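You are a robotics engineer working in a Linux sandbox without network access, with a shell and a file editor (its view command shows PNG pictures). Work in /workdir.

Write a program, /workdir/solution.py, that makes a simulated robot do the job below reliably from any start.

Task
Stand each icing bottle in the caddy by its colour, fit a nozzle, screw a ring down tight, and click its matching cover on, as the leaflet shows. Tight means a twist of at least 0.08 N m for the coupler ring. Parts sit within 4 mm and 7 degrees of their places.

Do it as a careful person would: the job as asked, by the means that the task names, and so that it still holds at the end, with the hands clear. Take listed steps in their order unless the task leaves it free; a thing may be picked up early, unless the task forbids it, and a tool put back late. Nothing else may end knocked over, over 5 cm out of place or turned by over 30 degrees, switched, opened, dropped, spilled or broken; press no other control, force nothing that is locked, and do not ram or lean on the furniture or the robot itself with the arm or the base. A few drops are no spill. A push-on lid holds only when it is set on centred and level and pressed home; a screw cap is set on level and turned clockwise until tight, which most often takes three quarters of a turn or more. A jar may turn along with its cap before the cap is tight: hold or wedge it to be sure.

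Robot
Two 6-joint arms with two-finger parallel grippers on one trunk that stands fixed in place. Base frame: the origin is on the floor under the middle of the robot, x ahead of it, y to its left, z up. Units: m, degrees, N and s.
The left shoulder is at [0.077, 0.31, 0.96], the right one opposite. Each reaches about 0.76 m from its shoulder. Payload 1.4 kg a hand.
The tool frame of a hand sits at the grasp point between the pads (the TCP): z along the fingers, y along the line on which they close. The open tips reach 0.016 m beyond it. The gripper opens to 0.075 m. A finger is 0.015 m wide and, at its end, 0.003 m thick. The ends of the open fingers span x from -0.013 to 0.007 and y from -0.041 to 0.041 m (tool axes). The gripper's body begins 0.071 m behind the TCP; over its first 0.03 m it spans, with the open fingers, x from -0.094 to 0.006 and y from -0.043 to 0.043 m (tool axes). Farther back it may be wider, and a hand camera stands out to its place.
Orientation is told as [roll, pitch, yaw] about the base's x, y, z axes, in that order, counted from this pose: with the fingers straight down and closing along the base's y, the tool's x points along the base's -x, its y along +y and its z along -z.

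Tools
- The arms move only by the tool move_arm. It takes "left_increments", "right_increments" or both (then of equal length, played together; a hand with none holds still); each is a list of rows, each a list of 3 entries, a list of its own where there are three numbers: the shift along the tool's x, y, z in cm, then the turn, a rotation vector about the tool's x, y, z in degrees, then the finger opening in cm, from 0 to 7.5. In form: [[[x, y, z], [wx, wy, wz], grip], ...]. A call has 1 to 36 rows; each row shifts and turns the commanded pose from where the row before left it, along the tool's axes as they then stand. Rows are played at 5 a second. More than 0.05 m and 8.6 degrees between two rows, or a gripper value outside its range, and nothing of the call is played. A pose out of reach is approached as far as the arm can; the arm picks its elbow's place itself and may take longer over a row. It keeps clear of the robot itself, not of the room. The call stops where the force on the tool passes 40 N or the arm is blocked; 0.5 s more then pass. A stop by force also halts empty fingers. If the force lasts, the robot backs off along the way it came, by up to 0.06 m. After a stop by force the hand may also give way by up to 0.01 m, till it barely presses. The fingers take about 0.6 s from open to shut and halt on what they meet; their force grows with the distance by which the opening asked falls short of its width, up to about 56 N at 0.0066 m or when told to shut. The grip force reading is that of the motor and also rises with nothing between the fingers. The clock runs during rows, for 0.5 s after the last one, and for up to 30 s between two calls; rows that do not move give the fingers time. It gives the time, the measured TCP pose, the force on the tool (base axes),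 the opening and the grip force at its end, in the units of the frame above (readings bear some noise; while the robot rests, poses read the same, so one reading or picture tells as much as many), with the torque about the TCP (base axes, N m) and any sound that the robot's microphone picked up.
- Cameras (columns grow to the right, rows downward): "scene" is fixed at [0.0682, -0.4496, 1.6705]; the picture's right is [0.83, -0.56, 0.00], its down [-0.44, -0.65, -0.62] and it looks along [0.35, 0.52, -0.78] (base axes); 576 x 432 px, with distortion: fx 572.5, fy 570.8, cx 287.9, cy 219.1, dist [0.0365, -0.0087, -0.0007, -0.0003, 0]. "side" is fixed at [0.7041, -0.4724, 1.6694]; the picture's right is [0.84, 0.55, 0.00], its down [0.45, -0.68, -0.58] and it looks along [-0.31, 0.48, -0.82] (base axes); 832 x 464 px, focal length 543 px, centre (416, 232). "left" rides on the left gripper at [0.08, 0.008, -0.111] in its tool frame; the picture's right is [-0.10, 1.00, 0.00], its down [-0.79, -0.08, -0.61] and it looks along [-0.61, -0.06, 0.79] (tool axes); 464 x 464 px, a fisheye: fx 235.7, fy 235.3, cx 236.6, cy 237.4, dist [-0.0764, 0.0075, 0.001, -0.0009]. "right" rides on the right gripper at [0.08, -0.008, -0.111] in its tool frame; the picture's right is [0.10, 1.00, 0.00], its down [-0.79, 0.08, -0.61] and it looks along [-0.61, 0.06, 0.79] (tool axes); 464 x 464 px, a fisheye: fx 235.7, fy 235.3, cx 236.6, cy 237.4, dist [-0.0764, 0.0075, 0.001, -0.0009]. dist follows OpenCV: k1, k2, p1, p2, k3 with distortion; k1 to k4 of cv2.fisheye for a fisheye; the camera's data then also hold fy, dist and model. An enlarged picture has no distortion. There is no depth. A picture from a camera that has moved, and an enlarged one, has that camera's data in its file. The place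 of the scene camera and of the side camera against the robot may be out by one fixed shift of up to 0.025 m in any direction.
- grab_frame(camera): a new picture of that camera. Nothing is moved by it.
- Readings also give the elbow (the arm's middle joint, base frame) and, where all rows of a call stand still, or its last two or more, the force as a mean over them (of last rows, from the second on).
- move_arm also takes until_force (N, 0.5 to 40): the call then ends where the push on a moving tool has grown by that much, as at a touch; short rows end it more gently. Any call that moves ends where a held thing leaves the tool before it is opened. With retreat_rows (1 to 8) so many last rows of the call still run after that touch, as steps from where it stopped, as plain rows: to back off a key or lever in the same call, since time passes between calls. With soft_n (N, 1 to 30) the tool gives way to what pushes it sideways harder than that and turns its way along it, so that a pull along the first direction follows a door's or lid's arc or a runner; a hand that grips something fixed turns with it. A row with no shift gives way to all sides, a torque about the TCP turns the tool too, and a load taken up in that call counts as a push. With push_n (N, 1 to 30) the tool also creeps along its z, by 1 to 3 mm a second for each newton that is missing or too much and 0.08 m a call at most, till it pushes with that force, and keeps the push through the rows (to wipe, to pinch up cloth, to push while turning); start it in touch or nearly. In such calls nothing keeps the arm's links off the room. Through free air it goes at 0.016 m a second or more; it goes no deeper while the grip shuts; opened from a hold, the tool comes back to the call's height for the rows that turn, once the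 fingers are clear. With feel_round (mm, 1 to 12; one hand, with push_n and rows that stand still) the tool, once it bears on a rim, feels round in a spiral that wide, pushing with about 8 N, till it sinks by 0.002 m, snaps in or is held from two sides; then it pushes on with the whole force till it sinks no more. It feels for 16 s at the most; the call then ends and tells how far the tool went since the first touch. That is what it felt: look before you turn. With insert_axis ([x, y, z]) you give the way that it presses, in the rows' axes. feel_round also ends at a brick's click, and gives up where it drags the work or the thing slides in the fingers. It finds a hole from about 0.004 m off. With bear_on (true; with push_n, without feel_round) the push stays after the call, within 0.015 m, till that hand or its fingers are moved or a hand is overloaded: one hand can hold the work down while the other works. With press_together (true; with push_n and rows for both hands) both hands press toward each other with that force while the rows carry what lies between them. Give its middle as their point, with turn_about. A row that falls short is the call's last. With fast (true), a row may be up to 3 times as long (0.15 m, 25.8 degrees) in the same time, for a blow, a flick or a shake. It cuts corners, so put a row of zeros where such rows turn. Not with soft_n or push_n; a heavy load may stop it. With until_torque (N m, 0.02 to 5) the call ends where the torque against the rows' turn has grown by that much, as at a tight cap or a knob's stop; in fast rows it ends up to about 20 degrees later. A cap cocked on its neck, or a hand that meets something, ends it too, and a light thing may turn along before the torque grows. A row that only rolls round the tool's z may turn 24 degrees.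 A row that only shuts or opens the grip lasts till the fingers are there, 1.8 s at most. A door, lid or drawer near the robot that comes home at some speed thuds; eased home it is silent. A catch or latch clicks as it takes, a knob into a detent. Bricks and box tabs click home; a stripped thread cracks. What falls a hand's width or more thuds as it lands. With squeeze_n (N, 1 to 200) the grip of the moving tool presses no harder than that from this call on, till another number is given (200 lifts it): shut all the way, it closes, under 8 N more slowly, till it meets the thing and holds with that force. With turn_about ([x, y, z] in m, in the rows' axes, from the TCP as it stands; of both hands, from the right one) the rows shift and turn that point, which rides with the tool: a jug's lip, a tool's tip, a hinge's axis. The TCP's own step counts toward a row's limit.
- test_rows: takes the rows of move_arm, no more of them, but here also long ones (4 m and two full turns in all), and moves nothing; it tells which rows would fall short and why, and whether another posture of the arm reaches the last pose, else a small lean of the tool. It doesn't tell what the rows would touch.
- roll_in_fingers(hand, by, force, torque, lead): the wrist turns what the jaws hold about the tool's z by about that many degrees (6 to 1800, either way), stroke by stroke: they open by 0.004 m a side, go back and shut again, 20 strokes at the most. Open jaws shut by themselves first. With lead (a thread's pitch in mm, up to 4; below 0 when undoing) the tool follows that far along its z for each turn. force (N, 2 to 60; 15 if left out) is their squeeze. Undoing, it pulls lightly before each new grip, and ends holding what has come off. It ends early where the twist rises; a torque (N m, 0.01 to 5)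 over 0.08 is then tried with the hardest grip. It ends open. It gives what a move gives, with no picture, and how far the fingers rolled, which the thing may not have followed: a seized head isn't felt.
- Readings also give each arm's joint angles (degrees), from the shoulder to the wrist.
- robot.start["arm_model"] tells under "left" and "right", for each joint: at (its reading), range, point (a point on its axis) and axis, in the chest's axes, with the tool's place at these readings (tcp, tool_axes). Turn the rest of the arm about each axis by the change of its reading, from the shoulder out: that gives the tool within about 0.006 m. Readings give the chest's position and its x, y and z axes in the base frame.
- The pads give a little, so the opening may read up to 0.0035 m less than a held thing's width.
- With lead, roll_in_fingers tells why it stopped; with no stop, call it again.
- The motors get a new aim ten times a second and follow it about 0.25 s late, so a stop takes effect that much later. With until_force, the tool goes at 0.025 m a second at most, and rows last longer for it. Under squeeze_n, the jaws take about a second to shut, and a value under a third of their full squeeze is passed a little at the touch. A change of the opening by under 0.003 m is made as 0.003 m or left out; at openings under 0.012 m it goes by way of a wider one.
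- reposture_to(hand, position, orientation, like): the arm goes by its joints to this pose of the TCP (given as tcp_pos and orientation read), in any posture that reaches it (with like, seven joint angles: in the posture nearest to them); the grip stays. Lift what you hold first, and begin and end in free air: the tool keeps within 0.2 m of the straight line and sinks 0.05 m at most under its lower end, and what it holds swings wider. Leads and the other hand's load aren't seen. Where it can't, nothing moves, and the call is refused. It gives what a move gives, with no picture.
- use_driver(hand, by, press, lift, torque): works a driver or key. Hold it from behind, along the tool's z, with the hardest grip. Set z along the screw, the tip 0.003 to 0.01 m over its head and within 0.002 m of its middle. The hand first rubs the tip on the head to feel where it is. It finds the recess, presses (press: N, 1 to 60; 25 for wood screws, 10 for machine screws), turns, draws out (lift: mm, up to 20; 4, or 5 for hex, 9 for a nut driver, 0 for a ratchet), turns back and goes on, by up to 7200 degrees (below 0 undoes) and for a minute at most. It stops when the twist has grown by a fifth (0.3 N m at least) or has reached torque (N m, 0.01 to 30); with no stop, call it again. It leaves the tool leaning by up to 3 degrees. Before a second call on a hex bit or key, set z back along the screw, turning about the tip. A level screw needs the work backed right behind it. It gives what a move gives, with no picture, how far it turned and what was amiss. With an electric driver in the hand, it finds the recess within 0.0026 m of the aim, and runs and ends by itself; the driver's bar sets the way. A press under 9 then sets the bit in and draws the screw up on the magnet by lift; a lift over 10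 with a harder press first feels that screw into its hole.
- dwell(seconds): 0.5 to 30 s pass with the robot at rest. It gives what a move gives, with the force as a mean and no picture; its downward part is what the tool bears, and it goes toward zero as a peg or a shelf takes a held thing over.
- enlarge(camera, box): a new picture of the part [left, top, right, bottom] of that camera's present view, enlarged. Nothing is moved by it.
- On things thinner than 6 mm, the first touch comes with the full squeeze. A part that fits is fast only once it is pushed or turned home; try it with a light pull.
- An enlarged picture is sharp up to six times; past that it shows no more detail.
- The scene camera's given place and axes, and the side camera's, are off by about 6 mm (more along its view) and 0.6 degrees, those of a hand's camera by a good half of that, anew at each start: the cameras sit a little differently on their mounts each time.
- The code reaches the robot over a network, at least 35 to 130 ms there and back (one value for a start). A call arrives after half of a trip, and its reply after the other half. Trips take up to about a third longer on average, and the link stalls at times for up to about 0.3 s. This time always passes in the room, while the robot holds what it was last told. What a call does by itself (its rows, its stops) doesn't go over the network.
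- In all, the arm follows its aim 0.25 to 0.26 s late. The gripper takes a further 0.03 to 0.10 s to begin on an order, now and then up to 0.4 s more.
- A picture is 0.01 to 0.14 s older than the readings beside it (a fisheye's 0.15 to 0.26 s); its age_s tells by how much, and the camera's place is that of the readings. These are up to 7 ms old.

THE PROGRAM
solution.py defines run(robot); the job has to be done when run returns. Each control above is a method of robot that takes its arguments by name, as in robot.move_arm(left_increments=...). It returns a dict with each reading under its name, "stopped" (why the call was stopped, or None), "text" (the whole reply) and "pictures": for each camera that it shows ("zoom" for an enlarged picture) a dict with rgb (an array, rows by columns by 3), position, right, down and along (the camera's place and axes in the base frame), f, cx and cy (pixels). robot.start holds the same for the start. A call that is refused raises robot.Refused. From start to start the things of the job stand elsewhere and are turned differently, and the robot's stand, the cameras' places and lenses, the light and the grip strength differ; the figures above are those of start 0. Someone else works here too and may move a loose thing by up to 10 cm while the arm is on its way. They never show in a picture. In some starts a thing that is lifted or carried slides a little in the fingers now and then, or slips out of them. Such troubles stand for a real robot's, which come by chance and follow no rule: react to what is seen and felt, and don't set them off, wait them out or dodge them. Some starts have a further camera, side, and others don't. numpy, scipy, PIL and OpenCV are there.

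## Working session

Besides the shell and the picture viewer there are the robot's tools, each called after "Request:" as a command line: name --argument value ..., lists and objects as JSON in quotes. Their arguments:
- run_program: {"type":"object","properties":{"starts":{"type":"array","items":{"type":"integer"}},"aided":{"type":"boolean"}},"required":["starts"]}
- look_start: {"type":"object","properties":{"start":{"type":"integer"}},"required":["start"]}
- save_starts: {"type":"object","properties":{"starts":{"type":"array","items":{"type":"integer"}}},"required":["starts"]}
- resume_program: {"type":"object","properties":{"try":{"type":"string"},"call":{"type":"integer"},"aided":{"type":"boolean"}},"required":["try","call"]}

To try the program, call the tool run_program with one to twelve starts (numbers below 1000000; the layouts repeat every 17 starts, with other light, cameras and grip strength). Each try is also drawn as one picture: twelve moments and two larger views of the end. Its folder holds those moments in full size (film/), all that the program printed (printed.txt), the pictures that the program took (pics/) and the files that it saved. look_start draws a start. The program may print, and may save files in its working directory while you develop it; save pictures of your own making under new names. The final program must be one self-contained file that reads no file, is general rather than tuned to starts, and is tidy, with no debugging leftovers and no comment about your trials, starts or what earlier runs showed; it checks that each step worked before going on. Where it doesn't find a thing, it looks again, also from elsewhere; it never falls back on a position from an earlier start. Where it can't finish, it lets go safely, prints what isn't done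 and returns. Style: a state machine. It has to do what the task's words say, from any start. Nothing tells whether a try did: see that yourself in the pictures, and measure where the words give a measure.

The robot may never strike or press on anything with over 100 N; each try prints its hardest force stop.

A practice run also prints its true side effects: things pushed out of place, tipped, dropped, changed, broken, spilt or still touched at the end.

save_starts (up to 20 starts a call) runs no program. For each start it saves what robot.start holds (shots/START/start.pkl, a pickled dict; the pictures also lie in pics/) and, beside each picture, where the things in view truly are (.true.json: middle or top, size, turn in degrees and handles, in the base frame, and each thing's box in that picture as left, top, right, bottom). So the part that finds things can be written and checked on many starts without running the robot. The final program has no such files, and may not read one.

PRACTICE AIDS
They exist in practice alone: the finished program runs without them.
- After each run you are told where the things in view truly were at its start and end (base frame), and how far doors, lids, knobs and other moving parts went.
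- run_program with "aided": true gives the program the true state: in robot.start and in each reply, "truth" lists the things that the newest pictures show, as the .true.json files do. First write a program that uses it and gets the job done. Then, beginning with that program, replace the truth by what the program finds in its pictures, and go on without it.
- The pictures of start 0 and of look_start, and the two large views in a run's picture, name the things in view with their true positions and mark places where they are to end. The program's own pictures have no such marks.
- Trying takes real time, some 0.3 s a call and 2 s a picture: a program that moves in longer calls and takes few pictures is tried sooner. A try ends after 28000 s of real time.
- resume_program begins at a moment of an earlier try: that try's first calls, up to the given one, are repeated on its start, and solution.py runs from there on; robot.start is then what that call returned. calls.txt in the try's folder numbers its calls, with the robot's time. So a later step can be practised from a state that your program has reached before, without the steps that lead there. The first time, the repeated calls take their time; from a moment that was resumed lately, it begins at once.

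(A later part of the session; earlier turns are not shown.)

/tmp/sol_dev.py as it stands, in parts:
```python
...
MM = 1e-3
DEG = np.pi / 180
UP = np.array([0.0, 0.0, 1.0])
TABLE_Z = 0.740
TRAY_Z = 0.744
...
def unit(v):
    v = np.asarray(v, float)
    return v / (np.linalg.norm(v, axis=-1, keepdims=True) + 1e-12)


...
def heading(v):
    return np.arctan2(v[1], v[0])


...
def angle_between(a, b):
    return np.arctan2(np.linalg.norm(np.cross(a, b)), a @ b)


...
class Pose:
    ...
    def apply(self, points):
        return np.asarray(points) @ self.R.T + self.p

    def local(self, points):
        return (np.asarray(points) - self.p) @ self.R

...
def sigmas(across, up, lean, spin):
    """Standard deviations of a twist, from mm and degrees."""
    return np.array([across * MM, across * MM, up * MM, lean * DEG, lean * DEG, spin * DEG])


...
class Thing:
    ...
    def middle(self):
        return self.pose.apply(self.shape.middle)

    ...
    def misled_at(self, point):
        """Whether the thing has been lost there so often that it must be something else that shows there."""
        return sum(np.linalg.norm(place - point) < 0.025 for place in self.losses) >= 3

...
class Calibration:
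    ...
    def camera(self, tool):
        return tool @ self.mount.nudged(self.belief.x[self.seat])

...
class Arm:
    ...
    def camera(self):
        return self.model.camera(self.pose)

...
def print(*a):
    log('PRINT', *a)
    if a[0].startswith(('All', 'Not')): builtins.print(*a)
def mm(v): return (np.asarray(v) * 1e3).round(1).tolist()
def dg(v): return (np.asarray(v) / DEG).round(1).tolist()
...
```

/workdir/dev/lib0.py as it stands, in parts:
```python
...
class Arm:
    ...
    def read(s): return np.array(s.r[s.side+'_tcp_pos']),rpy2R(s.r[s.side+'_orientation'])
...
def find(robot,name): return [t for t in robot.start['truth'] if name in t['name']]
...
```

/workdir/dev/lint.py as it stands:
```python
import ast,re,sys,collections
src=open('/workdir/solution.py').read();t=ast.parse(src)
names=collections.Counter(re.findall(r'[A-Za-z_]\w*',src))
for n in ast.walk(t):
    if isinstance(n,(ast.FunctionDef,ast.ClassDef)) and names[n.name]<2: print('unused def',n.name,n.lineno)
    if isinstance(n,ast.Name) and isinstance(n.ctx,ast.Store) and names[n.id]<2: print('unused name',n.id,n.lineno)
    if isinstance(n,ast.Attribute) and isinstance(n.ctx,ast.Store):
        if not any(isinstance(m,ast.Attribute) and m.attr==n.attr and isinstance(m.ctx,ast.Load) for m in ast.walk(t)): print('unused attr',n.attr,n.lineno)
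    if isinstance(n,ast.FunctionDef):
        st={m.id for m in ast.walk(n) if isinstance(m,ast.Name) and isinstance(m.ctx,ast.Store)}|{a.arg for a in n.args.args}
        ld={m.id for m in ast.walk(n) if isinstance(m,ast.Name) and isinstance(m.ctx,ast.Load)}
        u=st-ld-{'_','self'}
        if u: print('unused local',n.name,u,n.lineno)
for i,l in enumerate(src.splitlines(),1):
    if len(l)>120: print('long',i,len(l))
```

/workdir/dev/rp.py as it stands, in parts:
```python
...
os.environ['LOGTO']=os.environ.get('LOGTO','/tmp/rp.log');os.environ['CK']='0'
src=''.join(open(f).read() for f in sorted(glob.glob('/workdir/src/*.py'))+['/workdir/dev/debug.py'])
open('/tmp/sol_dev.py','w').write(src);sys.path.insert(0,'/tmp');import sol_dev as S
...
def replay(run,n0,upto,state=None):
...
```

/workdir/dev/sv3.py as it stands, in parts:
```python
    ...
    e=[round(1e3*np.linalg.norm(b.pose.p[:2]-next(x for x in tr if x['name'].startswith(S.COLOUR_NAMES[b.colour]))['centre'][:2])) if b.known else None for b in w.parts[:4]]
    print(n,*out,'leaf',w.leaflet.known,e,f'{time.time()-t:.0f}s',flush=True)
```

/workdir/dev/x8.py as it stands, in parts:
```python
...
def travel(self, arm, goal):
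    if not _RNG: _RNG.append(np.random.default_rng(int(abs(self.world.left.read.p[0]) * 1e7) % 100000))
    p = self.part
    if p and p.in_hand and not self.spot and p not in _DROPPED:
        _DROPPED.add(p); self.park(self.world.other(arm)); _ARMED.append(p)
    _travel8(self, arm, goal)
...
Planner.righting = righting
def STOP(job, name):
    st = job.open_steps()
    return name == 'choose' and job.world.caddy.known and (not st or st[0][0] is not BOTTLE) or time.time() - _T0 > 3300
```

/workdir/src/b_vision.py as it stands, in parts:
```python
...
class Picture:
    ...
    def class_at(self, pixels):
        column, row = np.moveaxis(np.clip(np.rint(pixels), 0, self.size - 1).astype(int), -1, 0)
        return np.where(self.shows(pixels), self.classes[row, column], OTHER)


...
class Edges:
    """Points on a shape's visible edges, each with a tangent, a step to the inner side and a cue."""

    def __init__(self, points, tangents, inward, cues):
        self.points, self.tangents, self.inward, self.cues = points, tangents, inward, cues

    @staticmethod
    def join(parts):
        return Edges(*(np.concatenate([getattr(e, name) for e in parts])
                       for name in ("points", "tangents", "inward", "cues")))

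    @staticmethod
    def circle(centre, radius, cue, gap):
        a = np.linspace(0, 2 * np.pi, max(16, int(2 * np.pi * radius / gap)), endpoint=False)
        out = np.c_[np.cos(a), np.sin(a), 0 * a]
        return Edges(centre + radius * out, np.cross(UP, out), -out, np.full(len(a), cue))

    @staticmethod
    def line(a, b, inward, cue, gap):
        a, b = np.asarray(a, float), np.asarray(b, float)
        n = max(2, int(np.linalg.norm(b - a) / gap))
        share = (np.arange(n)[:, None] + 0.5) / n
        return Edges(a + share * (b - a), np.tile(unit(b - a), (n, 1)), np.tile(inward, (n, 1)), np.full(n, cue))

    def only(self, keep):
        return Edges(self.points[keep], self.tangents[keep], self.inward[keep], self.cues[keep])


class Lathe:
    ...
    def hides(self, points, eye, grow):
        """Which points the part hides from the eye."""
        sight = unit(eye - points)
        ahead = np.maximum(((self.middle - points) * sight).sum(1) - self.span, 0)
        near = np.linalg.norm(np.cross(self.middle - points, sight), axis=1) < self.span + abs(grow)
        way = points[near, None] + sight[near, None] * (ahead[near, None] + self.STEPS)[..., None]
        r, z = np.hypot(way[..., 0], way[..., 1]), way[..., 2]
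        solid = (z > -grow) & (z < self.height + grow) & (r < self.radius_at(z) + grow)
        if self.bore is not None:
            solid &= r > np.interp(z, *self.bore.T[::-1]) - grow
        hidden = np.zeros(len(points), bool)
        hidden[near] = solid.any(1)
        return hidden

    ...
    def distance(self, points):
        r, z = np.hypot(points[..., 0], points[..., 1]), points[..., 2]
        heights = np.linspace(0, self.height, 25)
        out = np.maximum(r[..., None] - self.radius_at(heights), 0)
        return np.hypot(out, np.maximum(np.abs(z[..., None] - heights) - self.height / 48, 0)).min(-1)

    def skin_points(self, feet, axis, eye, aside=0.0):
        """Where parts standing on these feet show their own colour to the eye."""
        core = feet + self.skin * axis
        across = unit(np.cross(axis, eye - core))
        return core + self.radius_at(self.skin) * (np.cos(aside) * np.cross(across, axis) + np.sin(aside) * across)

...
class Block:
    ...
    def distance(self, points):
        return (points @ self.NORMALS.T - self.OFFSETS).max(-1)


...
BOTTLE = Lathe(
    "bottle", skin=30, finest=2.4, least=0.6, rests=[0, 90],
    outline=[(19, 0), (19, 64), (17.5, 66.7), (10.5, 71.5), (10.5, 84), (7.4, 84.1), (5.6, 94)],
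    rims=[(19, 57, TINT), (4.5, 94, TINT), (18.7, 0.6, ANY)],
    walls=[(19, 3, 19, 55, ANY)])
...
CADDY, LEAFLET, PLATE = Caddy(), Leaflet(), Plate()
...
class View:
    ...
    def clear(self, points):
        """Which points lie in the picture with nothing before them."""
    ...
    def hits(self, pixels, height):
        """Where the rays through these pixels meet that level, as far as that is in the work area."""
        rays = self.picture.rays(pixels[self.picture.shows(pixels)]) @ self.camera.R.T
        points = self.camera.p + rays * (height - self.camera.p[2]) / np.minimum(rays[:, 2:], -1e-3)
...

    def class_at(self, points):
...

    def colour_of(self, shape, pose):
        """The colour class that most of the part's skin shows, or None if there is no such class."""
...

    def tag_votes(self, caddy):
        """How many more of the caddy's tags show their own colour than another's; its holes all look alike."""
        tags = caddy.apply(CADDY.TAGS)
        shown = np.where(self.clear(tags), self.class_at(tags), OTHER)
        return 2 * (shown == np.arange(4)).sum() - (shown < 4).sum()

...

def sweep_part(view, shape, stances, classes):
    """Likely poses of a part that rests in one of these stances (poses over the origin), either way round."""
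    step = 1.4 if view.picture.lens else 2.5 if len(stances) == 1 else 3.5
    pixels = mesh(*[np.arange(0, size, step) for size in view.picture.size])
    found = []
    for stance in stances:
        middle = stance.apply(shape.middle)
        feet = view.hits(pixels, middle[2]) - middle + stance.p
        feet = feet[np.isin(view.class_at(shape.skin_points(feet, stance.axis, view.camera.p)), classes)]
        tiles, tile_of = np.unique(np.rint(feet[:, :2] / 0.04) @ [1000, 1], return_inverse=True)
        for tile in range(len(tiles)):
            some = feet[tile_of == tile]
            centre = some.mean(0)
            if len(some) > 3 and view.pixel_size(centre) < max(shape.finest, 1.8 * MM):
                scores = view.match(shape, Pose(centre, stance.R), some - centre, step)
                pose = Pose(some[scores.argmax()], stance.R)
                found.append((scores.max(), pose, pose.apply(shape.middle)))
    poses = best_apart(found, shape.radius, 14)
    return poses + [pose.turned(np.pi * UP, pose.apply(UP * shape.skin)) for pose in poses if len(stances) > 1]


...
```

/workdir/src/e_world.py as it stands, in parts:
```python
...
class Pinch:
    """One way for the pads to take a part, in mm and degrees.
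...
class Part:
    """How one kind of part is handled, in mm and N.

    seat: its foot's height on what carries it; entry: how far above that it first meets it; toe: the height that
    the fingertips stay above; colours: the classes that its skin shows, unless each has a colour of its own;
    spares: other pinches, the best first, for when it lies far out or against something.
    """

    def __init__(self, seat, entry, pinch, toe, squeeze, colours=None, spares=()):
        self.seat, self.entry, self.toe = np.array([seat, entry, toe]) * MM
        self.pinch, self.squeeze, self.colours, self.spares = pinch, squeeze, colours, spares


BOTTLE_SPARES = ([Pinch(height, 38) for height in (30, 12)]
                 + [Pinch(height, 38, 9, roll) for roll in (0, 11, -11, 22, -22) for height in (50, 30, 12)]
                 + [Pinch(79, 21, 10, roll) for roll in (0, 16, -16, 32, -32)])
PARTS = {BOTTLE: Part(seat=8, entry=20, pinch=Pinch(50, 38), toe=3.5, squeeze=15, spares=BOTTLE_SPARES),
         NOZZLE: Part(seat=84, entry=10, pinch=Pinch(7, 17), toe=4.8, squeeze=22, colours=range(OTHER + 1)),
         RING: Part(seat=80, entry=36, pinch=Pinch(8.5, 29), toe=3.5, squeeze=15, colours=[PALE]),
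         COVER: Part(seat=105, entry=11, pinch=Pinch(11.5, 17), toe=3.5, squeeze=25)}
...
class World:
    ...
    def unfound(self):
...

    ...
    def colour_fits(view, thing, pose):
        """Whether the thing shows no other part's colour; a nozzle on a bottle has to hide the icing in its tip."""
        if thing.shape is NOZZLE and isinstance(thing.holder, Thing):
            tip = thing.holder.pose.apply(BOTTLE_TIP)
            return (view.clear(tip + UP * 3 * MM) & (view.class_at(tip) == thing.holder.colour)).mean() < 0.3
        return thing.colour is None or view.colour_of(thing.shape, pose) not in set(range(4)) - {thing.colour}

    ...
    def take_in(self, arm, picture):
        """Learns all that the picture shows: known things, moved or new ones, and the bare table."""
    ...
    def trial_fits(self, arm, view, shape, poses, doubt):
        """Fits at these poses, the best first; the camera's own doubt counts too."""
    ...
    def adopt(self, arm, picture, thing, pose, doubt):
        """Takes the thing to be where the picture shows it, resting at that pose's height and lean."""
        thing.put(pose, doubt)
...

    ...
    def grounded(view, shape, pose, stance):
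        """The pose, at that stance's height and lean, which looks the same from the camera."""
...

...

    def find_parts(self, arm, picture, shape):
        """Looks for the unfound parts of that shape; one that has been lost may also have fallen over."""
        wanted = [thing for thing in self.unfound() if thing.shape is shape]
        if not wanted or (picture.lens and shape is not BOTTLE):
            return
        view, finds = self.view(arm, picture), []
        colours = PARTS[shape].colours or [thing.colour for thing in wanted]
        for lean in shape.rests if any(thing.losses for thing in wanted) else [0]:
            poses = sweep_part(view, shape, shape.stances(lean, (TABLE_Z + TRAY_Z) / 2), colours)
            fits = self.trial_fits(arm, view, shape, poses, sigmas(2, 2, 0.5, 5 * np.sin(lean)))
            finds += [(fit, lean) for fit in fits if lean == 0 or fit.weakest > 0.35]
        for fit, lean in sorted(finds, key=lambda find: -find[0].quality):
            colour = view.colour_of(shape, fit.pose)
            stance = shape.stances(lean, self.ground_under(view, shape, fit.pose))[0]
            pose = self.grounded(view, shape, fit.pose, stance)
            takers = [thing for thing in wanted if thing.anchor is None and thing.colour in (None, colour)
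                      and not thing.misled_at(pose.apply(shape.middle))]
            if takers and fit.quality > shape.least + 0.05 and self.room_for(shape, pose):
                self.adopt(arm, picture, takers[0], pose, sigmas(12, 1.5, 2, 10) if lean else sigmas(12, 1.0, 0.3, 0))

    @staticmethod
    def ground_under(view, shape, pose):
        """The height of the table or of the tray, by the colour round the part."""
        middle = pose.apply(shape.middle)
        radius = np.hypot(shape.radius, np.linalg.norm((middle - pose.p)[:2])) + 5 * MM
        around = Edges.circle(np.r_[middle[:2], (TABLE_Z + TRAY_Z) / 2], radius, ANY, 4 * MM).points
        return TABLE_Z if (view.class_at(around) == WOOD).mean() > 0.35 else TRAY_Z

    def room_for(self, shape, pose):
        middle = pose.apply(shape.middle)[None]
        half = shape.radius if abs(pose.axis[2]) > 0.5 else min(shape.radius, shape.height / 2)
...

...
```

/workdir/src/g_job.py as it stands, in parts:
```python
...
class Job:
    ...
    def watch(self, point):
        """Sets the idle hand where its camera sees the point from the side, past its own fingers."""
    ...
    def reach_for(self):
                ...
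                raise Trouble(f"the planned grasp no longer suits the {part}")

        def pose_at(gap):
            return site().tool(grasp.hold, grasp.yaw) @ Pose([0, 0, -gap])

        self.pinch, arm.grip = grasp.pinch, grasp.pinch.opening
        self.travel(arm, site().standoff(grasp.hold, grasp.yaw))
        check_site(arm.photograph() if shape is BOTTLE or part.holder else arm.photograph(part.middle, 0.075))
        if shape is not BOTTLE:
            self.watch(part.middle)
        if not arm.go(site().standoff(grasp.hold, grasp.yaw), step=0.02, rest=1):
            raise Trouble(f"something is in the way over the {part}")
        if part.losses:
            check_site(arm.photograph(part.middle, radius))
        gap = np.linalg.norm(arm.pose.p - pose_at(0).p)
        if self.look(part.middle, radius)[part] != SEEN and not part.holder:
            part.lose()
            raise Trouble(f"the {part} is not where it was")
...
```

View /workdir/view/m.png

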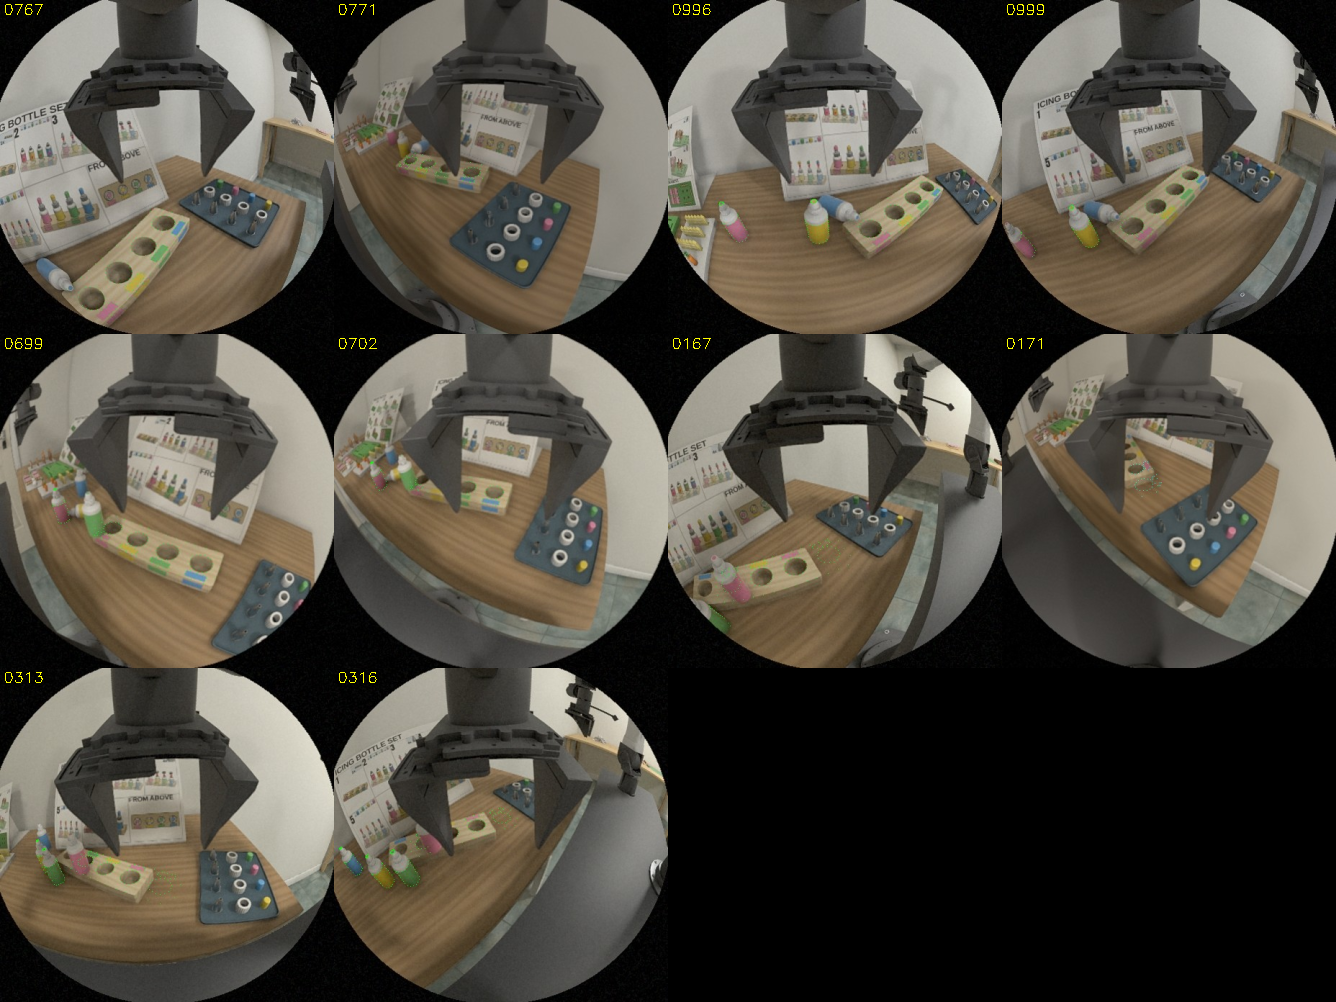

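```bash
cd /workdir && python3 - <<'E'
import re
def sub(path,a,b):
    s=open(path).read(); assert s.count(a)==1,(path,a,s.count(a)); open(path,'w').write(s.replace(a,b))
V='src/b_vision.py';W='src/e_world.py';J='src/g_job.py'
sub(V,'''    def tag_votes(self, caddy):''','''    def body_share(self, bottle, colour):
        """How much of a bottle's body shows that colour, as far as it is in sight and seen from the side."""
        feet = bottle.apply(np.outer(np.linspace(-22, 22, 5) * MM, UP))[:, None]
        points = BOTTLE.skin_points(feet, bottle.axis, self.camera.p, np.linspace(-0.8, 0.8, 7)[:, None]).reshape(-1, 3)
        shown = self.class_at(points[self.clear(points)])
        end_on = abs(unit(self.camera.p - bottle.apply(BOTTLE.middle)) @ bottle.axis) > np.cos(35 * DEG)
        return 1.0 if end_on or len(shown) < 8 else (shown == colour).mean()

    def tag_votes(self, caddy):''')
sub(V,'''def sweep_part(view, shape, stances, classes):
    """Likely poses of a part that rests in one of these stances (poses over the origin), either way round."""
''','''def sweep_part(view, shape, stances, classes, area=in_work_area):
    """Likely poses of a part that rests in the area in one of these stances (poses over the origin), either way round."""
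''')
sub(V,'''        feet = view.hits(pixels, middle[2]) - middle + stance.p
        feet = feet[np.isin''','''        middles = view.hits(pixels, middle[2])
        feet = middles[area(middles)] - middle + stance.p
        feet = feet[np.isin''')
sub(W,'''    spares: other pinches, the best first, for when it lies far out or against something.
    """

    def __init__(self, seat, entry, pinch, toe, squeeze, colours=None, spares=()):
        self.seat, self.entry, self.toe = np.array([seat, entry, toe]) * MM
        self.pinch, self.squeeze, self.colours, self.spares = pinch, squeeze, colours, spares
''','''    spares: other pinches, the best first, for when it lies far out or against something; perches: the heights
    over the table and the leans, in degrees, at which the caddy can hold it up when it has been dropped.
    """

    def __init__(self, seat, entry, pinch, toe, squeeze, colours=None, spares=(), perches=()):
        self.seat, self.entry, self.toe = np.array([seat, entry, toe]) * MM
        self.pinch, self.squeeze, self.colours, self.spares = pinch, squeeze, colours, spares
        self.perches = [(TABLE_Z + height * MM, lean * DEG) for height, lean in perches]
''')
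sub(W,'''PARTS = {BOTTLE: Part(seat=8, entry=20, pinch=Pinch(50, 38), toe=3.5, squeeze=15, spares=BOTTLE_SPARES),''',
'''PARTS = {BOTTLE: Part(seat=8, entry=20, pinch=Pinch(50, 38), toe=3.5, squeeze=15, spares=BOTTLE_SPARES,
                      perches=[(8, 0), (28, 0), (28, 90), (0, 58), (0, 74), (0, 110)]),''')
sub(W,'''        """Whether the thing shows no other part's colour; a nozzle on a bottle has to hide the icing in its tip."""
''','''        """Whether the colours suit the thing; a nozzle on a bottle has to hide the icing in its tip."""
        if thing.shape is BOTTLE and not thing.holder and view.body_share(pose, thing.colour) < 0.45:
            return False
''')
s=open(W).read()
a=s.index('    def find_parts(');b=s.index('    @staticmethod\n    def ground_under')
s=s[:a]+'''    def find_parts(self, arm, picture, shape):
        """Looks for the unfound parts of that shape; one that has been lost may have fallen over or onto the caddy."""
        wanted = [thing for thing in self.unfound() if thing.shape is shape]
        if not wanted or (picture.lens and shape is not BOTTLE):
            return
        view, finds = self.view(arm, picture), []
        colours = PARTS[shape].colours or [thing.colour for thing in wanted]
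        lost = any(thing.losses for thing in wanted)
        for perch, lean in [(None, lean) for lean in shape.rests] + PARTS[shape].perches if lost else [(None, 0)]:
            stances = shape.stances(lean, perch or (TABLE_Z + TRAY_Z) / 2)
            poses = sweep_part(view, shape, stances, colours, self.by_caddy if perch else in_work_area)
            fits = self.trial_fits(arm, view, shape, poses, sigmas(2, 2, 4 if perch else 0.5, 5 * np.sin(lean)))
            finds += [(fit, perch, lean) for fit in fits if fit.weakest > 0.35 or not (perch or lean)]
        for fit, perch, lean in sorted(finds, key=lambda find: 0.03 * bool(find[1]) - find[0].quality):
            if perch:
                lean, doubt = angle_between(UP, fit.pose.axis) if lean else 0, sigmas(12, 6, 6, 10)
            else:
                doubt = sigmas(12, 1.5, 2, 10) if lean else sigmas(12, 1.0, 0.3, 0)
            stance = shape.stances(lean, perch or self.ground_under(view, shape, fit.pose))[0]
            colour, pose = view.colour_of(shape, fit.pose), self.grounded(view, shape, fit.pose, stance)
            takers = [thing for thing in wanted if thing.anchor is None and thing.colour in (None, colour)
                      and not thing.misled_at(pose.apply(shape.middle))]
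            if takers and fit.quality > shape.least + 0.05 and self.room_for(shape, pose):
                self.adopt(arm, picture, takers[0], pose, doubt)

    def by_caddy(self, points):
        """Which points lie over the caddy or near enough for a bottle to lean on it."""
        return CADDY.distance(self.caddy.pose.local(points) * [1, 1, 0]) < BOTTLE.span

'''+s[b:]
open(W,'w').write(s)
sub(J,'''        if shape is not BOTTLE:
            self.watch(part.middle)''','''        if shape is not BOTTLE or part.losses:
            self.watch(part.middle)''')
E
cat > dev/pz.py <<'E'
# replay a search and report finds:  pz.py run ck npics
import sys;sys.path.insert(0,'/workdir/dev')
from rp import *
import time
run,a,N=sys.argv[1],int(sys.argv[2]),int(sys.argv[3]);again=len(sys.argv)>4
k=0;ims=[]
for n,job,arm,p in replay(run,a,a+400,'search'):
    w=job.world;t=time.time()
    if k==0: want=[b for b in w.parts[:4] if b.anchor is None]
    was={b:b.known for b in want}
    w.take_in(arm,p)
    print(n,arm.side[0],f'{time.time()-t:.0f}s','caddy',w.caddy.known and S.mm(w.caddy.pose.p),[(str(b),'new' if not was[b] else '',S.mm(b.pose.p),'lean',S.dg(S.angle_between(S.UP,b.pose.axis)),'hd',S.dg(S.heading(b.pose.axis))) for b in want if b.known],flush=True)
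    cv2.imwrite(f'/tmp/pz_{n}.jpg',p.draw[::-1,::-1])
    if again:
        for b in want: b.anchor=None
    k+=1
    if k>=N: break
E
(timeout 500 python3 dev/pz.py 036_start403 763 14 > /tmp/a.log 2>&1 & timeout 500 python3 dev/pz.py 036_start404 695 14 > /tmp/b.log 2>&1; wait); cat /tmp/a.log /tmp/b.log; tail -30 runs/036_start403/printed.txt | cut -c1-200 | head -5
```

```text
767 l 31s caddy [436.1, 77.4, 739.6] []
771 r 14s caddy [436.1, 77.3, 739.6] [('blue bottle', 'new', [434.5, -28.5, 754.8], 'lean', 53.7, 'hd', -132.9)]
775 l 16s caddy [436.1, 77.3, 739.6] []
778 l 14s caddy [436.0, 77.3, 739.6] []
782 r 14s caddy [436.1, 77.3, 739.6] [('blue bottle', 'new', [504.7, 230.0, 759.3], 'lean', 74.5, 'hd', -151.0)]
785 r 7s caddy [436.0, 77.3, 739.6] [('green bottle', 'new', [413.5, 35.6, 755.5], 'lean', 56.9, 'hd', -131.5), ('blue bottle', '', [504.7, 230.0, 759.3], 'lean', 74.5, 'hd', -151.0)]
789 l 8s caddy [436.0, 77.2, 739.6] [('blue bottle', '', [505.7, 232.6, 757.7], 'lean', 74.5, 'hd', -151.4)]
793 r 8s caddy [436.0, 77.2, 739.6] [('blue bottle', '', [505.6, 232.7, 757.7], 'lean', 74.5, 'hd', -151.4)]
796 r 9s caddy [436.0, 77.2, 739.6] [('blue bottle', '', [505.7, 232.6, 757.7], 'lean', 74.5, 'hd', -151.4)]
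799 r 7s caddy [436.0, 77.2, 739.6] [('blue bottle', '', [505.7, 232.6, 757.7], 'lean', 74.5, 'hd', -151.4)]
803 l 7s caddy [436.0, 77.2, 739.6] [('blue bottle', '', [505.8, 232.7, 757.6], 'lean', 74.6, 'hd', -151.5)]
806 l 7s caddy [436.0, 77.2, 739.6] [('blue bottle', '', [505.8, 232.6, 757.6], 'lean', 74.6, 'hd', -151.5)]
810 r 8s caddy [436.0, 77.2, 739.6] [('blue bottle', '', [505.8, 232.7, 757.6], 'lean', 74.6, 'hd', -151.5)]
813 r 7s caddy [435.9, 77.2, 739.6] [('blue bottle', '', [505.8, 232.6, 757.6], 'lean', 74.6, 'hd', -151.5)]
699 r 24s caddy [394.8, -52.7, 739.7] [('green bottle', 'new', [344.2, 58.2, 769.0], 'lean', 1.3, 'hd', -114.8)]
702 r 1s caddy [394.9, -52.8, 739.7] [('green bottle', '', [344.0, 57.5, 769.4], 'lean', 1.2, 'hd', -117.7)]
705 r 1s caddy [394.9, -52.7, 739.7] [('green bottle', '', [344.4, 58.1, 768.8], 'lean', 1.0, 'hd', -120.7)]
708 r 1s caddy [394.8, -52.6, 739.7] [('green bottle', '', [344.3, 57.7, 769.1], 'lean', 0.8, 'hd', -130.8)]
711 r 0s caddy [394.8, -52.6, 739.7] [('green bottle', '', [344.2, 57.5, 769.4], 'lean', 0.9, 'hd', -126.3)]
714 r 0s caddy [394.8, -52.6, 739.7] [('green bottle', '', [344.2, 57.5, 769.4], 'lean', 0.9, 'hd', -126.2)]
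718 l 0s caddy [394.8, -52.6, 739.7] [('green bottle', '', [344.2, 57.7, 769.1], 'lean', 0.7, 'hd', -130.0)]
722 r 0s caddy [394.8, -52.6, 739.7] [('green bottle', '', [344.1, 57.7, 769.1], 'lean', 0.7, 'hd', -128.4)]
725 r 1s caddy [394.8, -52.6, 739.7] [('green bottle', '', [344.1, 57.7, 769.1], 'lean', 0.6, 'hd', -125.7)]
728 r 0s caddy [394.8, -52.6, 739.7] [('green bottle', '', [344.1, 57.7, 769.1], 'lean', 0.7, 'hd', -122.1)]
732 l 0s caddy [394.8, -52.7, 739.7] [('green bottle', '', [344.1, 57.7, 769.0], 'lean', 0.6, 'hd', -131.8)]
735 l 1s caddy [394.7, -52.7, 739.7] [('green bottle', '', [344.1, 57.7, 769.0], 'lean', 0.6, 'hd', -130.3)]
739 r 0s caddy [394.7, -52.7, 739.7] [('green bottle', '', [344.1, 57.7, 769.0], 'lean', 0.6, 'hd', -130.3)]
742 r 0s caddy [394.7, -52.7, 739.7] [('green bottle', '', [344.1, 57.7, 769.0], 'lean', 0.6, 'hd', -130.0)]
```

```bash
cd /workdir && python3 - <<'E'
def sub(path,a,b):
    s=open(path).read(); assert s.count(a)==1,(path,a,s.count(a)); open(path,'w').write(s.replace(a,b))
V='src/b_vision.py';W='src/e_world.py';J='src/g_job.py'
sub(V,'''        """How much of a bottle's body shows that colour, as far as it is in sight and seen from the side."""''',
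'''        """How much of a bottle's body shows that colour; one half if it is out of sight or seen end on."""''')
sub(V,"return 1.0 if end_on or len(shown) < 8 else","return 0.5 if end_on or len(shown) < 8 else")
sub(W,'''            if takers and fit.quality > shape.least + 0.05 and self.room_for(shape, pose):''',
'''            plain = not perch or view.body_share(pose, colour) > 0.7
            if takers and plain and fit.quality > shape.least + 0.05 and self.room_for(shape, pose):''')
E
(timeout 570 python3 dev/pz.py 036_start403 763 40 again > /tmp/a.log 2>&1 & timeout 570 python3 dev/pz.py 036_start404 695 45 again > /tmp/b.log 2>&1; wait); grep -v "\[\]" /tmp/a.log /tmp/b.log | cut -c1-220; wc -l /tmp/a.log /tmp/b.log
```

```text
/tmp/a.log:782 r 30s caddy [436.1, 77.3, 739.6] [('blue bottle', 'new', [504.8, 230.0, 759.3], 'lean', 74.5, 'hd', -151.1)]
/tmp/a.log:796 r 28s caddy [436.0, 77.4, 739.6] [('blue bottle', 'new', [505.3, 230.5, 758.9], 'lean', 74.6, 'hd', -151.6)]
/tmp/a.log:803 l 26s caddy [436.0, 77.4, 739.6] [('blue bottle', 'new', [505.7, 232.9, 757.8], 'lean', 74.7, 'hd', -151.7)]
/tmp/a.log:806 l 24s caddy [436.0, 77.3, 739.6] [('blue bottle', 'new', [503.8, 232.3, 758.8], 'lean', 74.2, 'hd', -151.8)]
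/tmp/a.log:810 r 29s caddy [436.0, 77.4, 739.6] [('blue bottle', 'new', [504.0, 229.7, 759.3], 'lean', 74.6, 'hd', -149.7)]
/tmp/a.log:817 l 31s caddy [436.0, 77.4, 739.6] [('blue bottle', 'new', [444.8, 208.8, 783.8], 'lean', 114.1, 'hd', 18.0)]
/tmp/a.log:824 r 29s caddy [436.0, 77.5, 739.6] [('blue bottle', 'new', [504.4, 230.2, 759.2], 'lean', 74.5, 'hd', -150.7)]
/tmp/a.log:828 l 21s caddy [436.0, 77.5, 739.6] [('blue bottle', 'new', [503.8, 231.9, 758.3], 'lean', 73.8, 'hd', -152.7)]
/tmp/a.log:836 l 28s caddy [436.0, 77.5, 739.6] [('blue bottle', 'new', [505.8, 233.1, 757.7], 'lean', 74.8, 'hd', -151.7)]
/tmp/b.log:699 r 24s caddy [394.8, -52.7, 739.7] [('green bottle', 'new', [344.2, 58.2, 769.0], 'lean', 1.3, 'hd', -114.8)]
/tmp/b.log:708 r 22s caddy [394.9, -52.6, 739.7] [('green bottle', 'new', [344.7, 57.5, 768.2], 'lean', 0.4, 'hd', 105.8)]
/tmp/b.log:711 r 26s caddy [394.8, -52.6, 739.7] [('green bottle', 'new', [343.8, 59.2, 768.9], 'lean', 1.3, 'hd', -106.0)]
/tmp/b.log:718 l 22s caddy [394.9, -52.6, 739.7] [('green bottle', 'new', [344.6, 57.0, 769.6], 'lean', 0.9, 'hd', 138.6)]
/tmp/b.log:725 r 23s caddy [394.8, -52.6, 739.7] [('green bottle', 'new', [344.0, 57.2, 768.9], 'lean', 0.2, 'hd', -156.1)]
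/tmp/b.log:728 r 20s caddy [394.8, -52.6, 739.7] [('green bottle', 'new', [345.3, 62.5, 767.8], 'lean', 1.5, 'hd', -85.3)]
/tmp/b.log:732 l 22s caddy [394.8, -52.7, 739.7] [('green bottle', 'new', [345.0, 56.5, 767.7], 'lean', 1.1, 'hd', -175.9)]
/tmp/b.log:761 r 23s caddy [394.7, -52.7, 739.7] [('green bottle', 'new', [344.6, 60.4, 768.0], 'lean', 0.9, 'hd', -123.9)]
/tmp/b.log:773 l 25s caddy [394.7, -52.7, 739.7] [('green bottle', 'new', [345.8, 56.1, 769.0], 'lean', 1.6, 'hd', 133.0)]
  20 /tmp/a.log
  28 /tmp/b.log
  48 total
```

```bash
cd /workdir && python3 -m cProfile -s tottime dev/pz.py 036_start403 763 2 again 2>&1 | head -24 | cut -c1-170
```

```text
767 l 23s caddy [436.1, 77.4, 739.6] []
771 r 18s caddy [436.2, 77.3, 739.6] []
         27666931 function calls (27606811 primitive calls) in 41.029 seconds

   Ordered by: internal time

   ncalls  tottime  percall  cumtime  percall filename:lineno(function)
  1033828    6.984    0.000    6.984    0.000 {method 'reduce' of 'numpy.ufunc' objects}
   126106    4.138    0.000   12.083    0.000 sol_dev.py:336(hides)
   164332    1.816    0.000    6.192    0.000 numeric.py:1556(cross)
   417770    1.721    0.000    5.199    0.000 _linalg.py:2623(norm)
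    50798    1.651    0.000    2.571    0.000 sol_dev.py:241(project)
      366    1.566    0.004    2.016    0.006 sol_dev.py:253(rays)
   986844    1.558    0.000    2.432    0.000 numeric.py:1420(normalize_axis_tuple)
    18165    1.395    0.000    1.395    0.000 {remap}
   406577    1.214    0.000    1.257    0.000 sol_dev.py:97(local)
    78488    1.211    0.000    2.009    0.000 sol_dev.py:393(box_hides)
   493422    1.057    0.000    3.942    0.000 numeric.py:1482(moveaxis)
      366    0.968    0.003    5.436    0.015 sol_dev.py:608(hits)
    15656    0.877    0.000    3.017    0.000 sol_dev.py:263(shows)
     8064    0.834    0.000    3.151    0.000 sol_dev.py:524(edge_strength)
     8809    0.712    0.000   14.648    0.002 sol_dev.py:549(clear)
   162327    0.614    0.000    2.051    0.000 sol_dev.py:33(unit)
      440    0.565    0.001    1.004    0.002 sol_dev.py:51(in_work_area)
```

```bash
cd /workdir && python3 - <<'E'
def sub(path,a,b):
    s=open(path).read(); assert s.count(a)==1,(path,a,s.count(a)); open(path,'w').write(s.replace(a,b))
sub('src/b_vision.py','''        way = points[near, None] +''','''        if not near.any():
            return near
        way = points[near, None] +''')
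s=open('dev/x8.py').read()
s=s.replace("if p and p.in_hand and not self.spot and p not in _DROPPED:","if p and p.in_hand and not self.spot and p not in _DROPPED and p.shape is BOTTLE:")
s=s[:s.index('def STOP')]+'''def STOP(job, name):
    return time.time() - _T0 > 4800 or name == 'search' and max(job.searches.values(), default=0) >= 2
'''
open('dev/x9.py','w').write(s)
E
python3 dev/build.py && python3 dev/lint.py; python3 dev/build.py dev/debug.py dev/x9.py
```

```text
2327 lines
unused def __matmul__ 88
unused local edges {'eye'} 435
unused local edges {'eye'} 462
unused local edges {'eye'} 490
unused def __str__ 857
long 729 122
2459 lines
```

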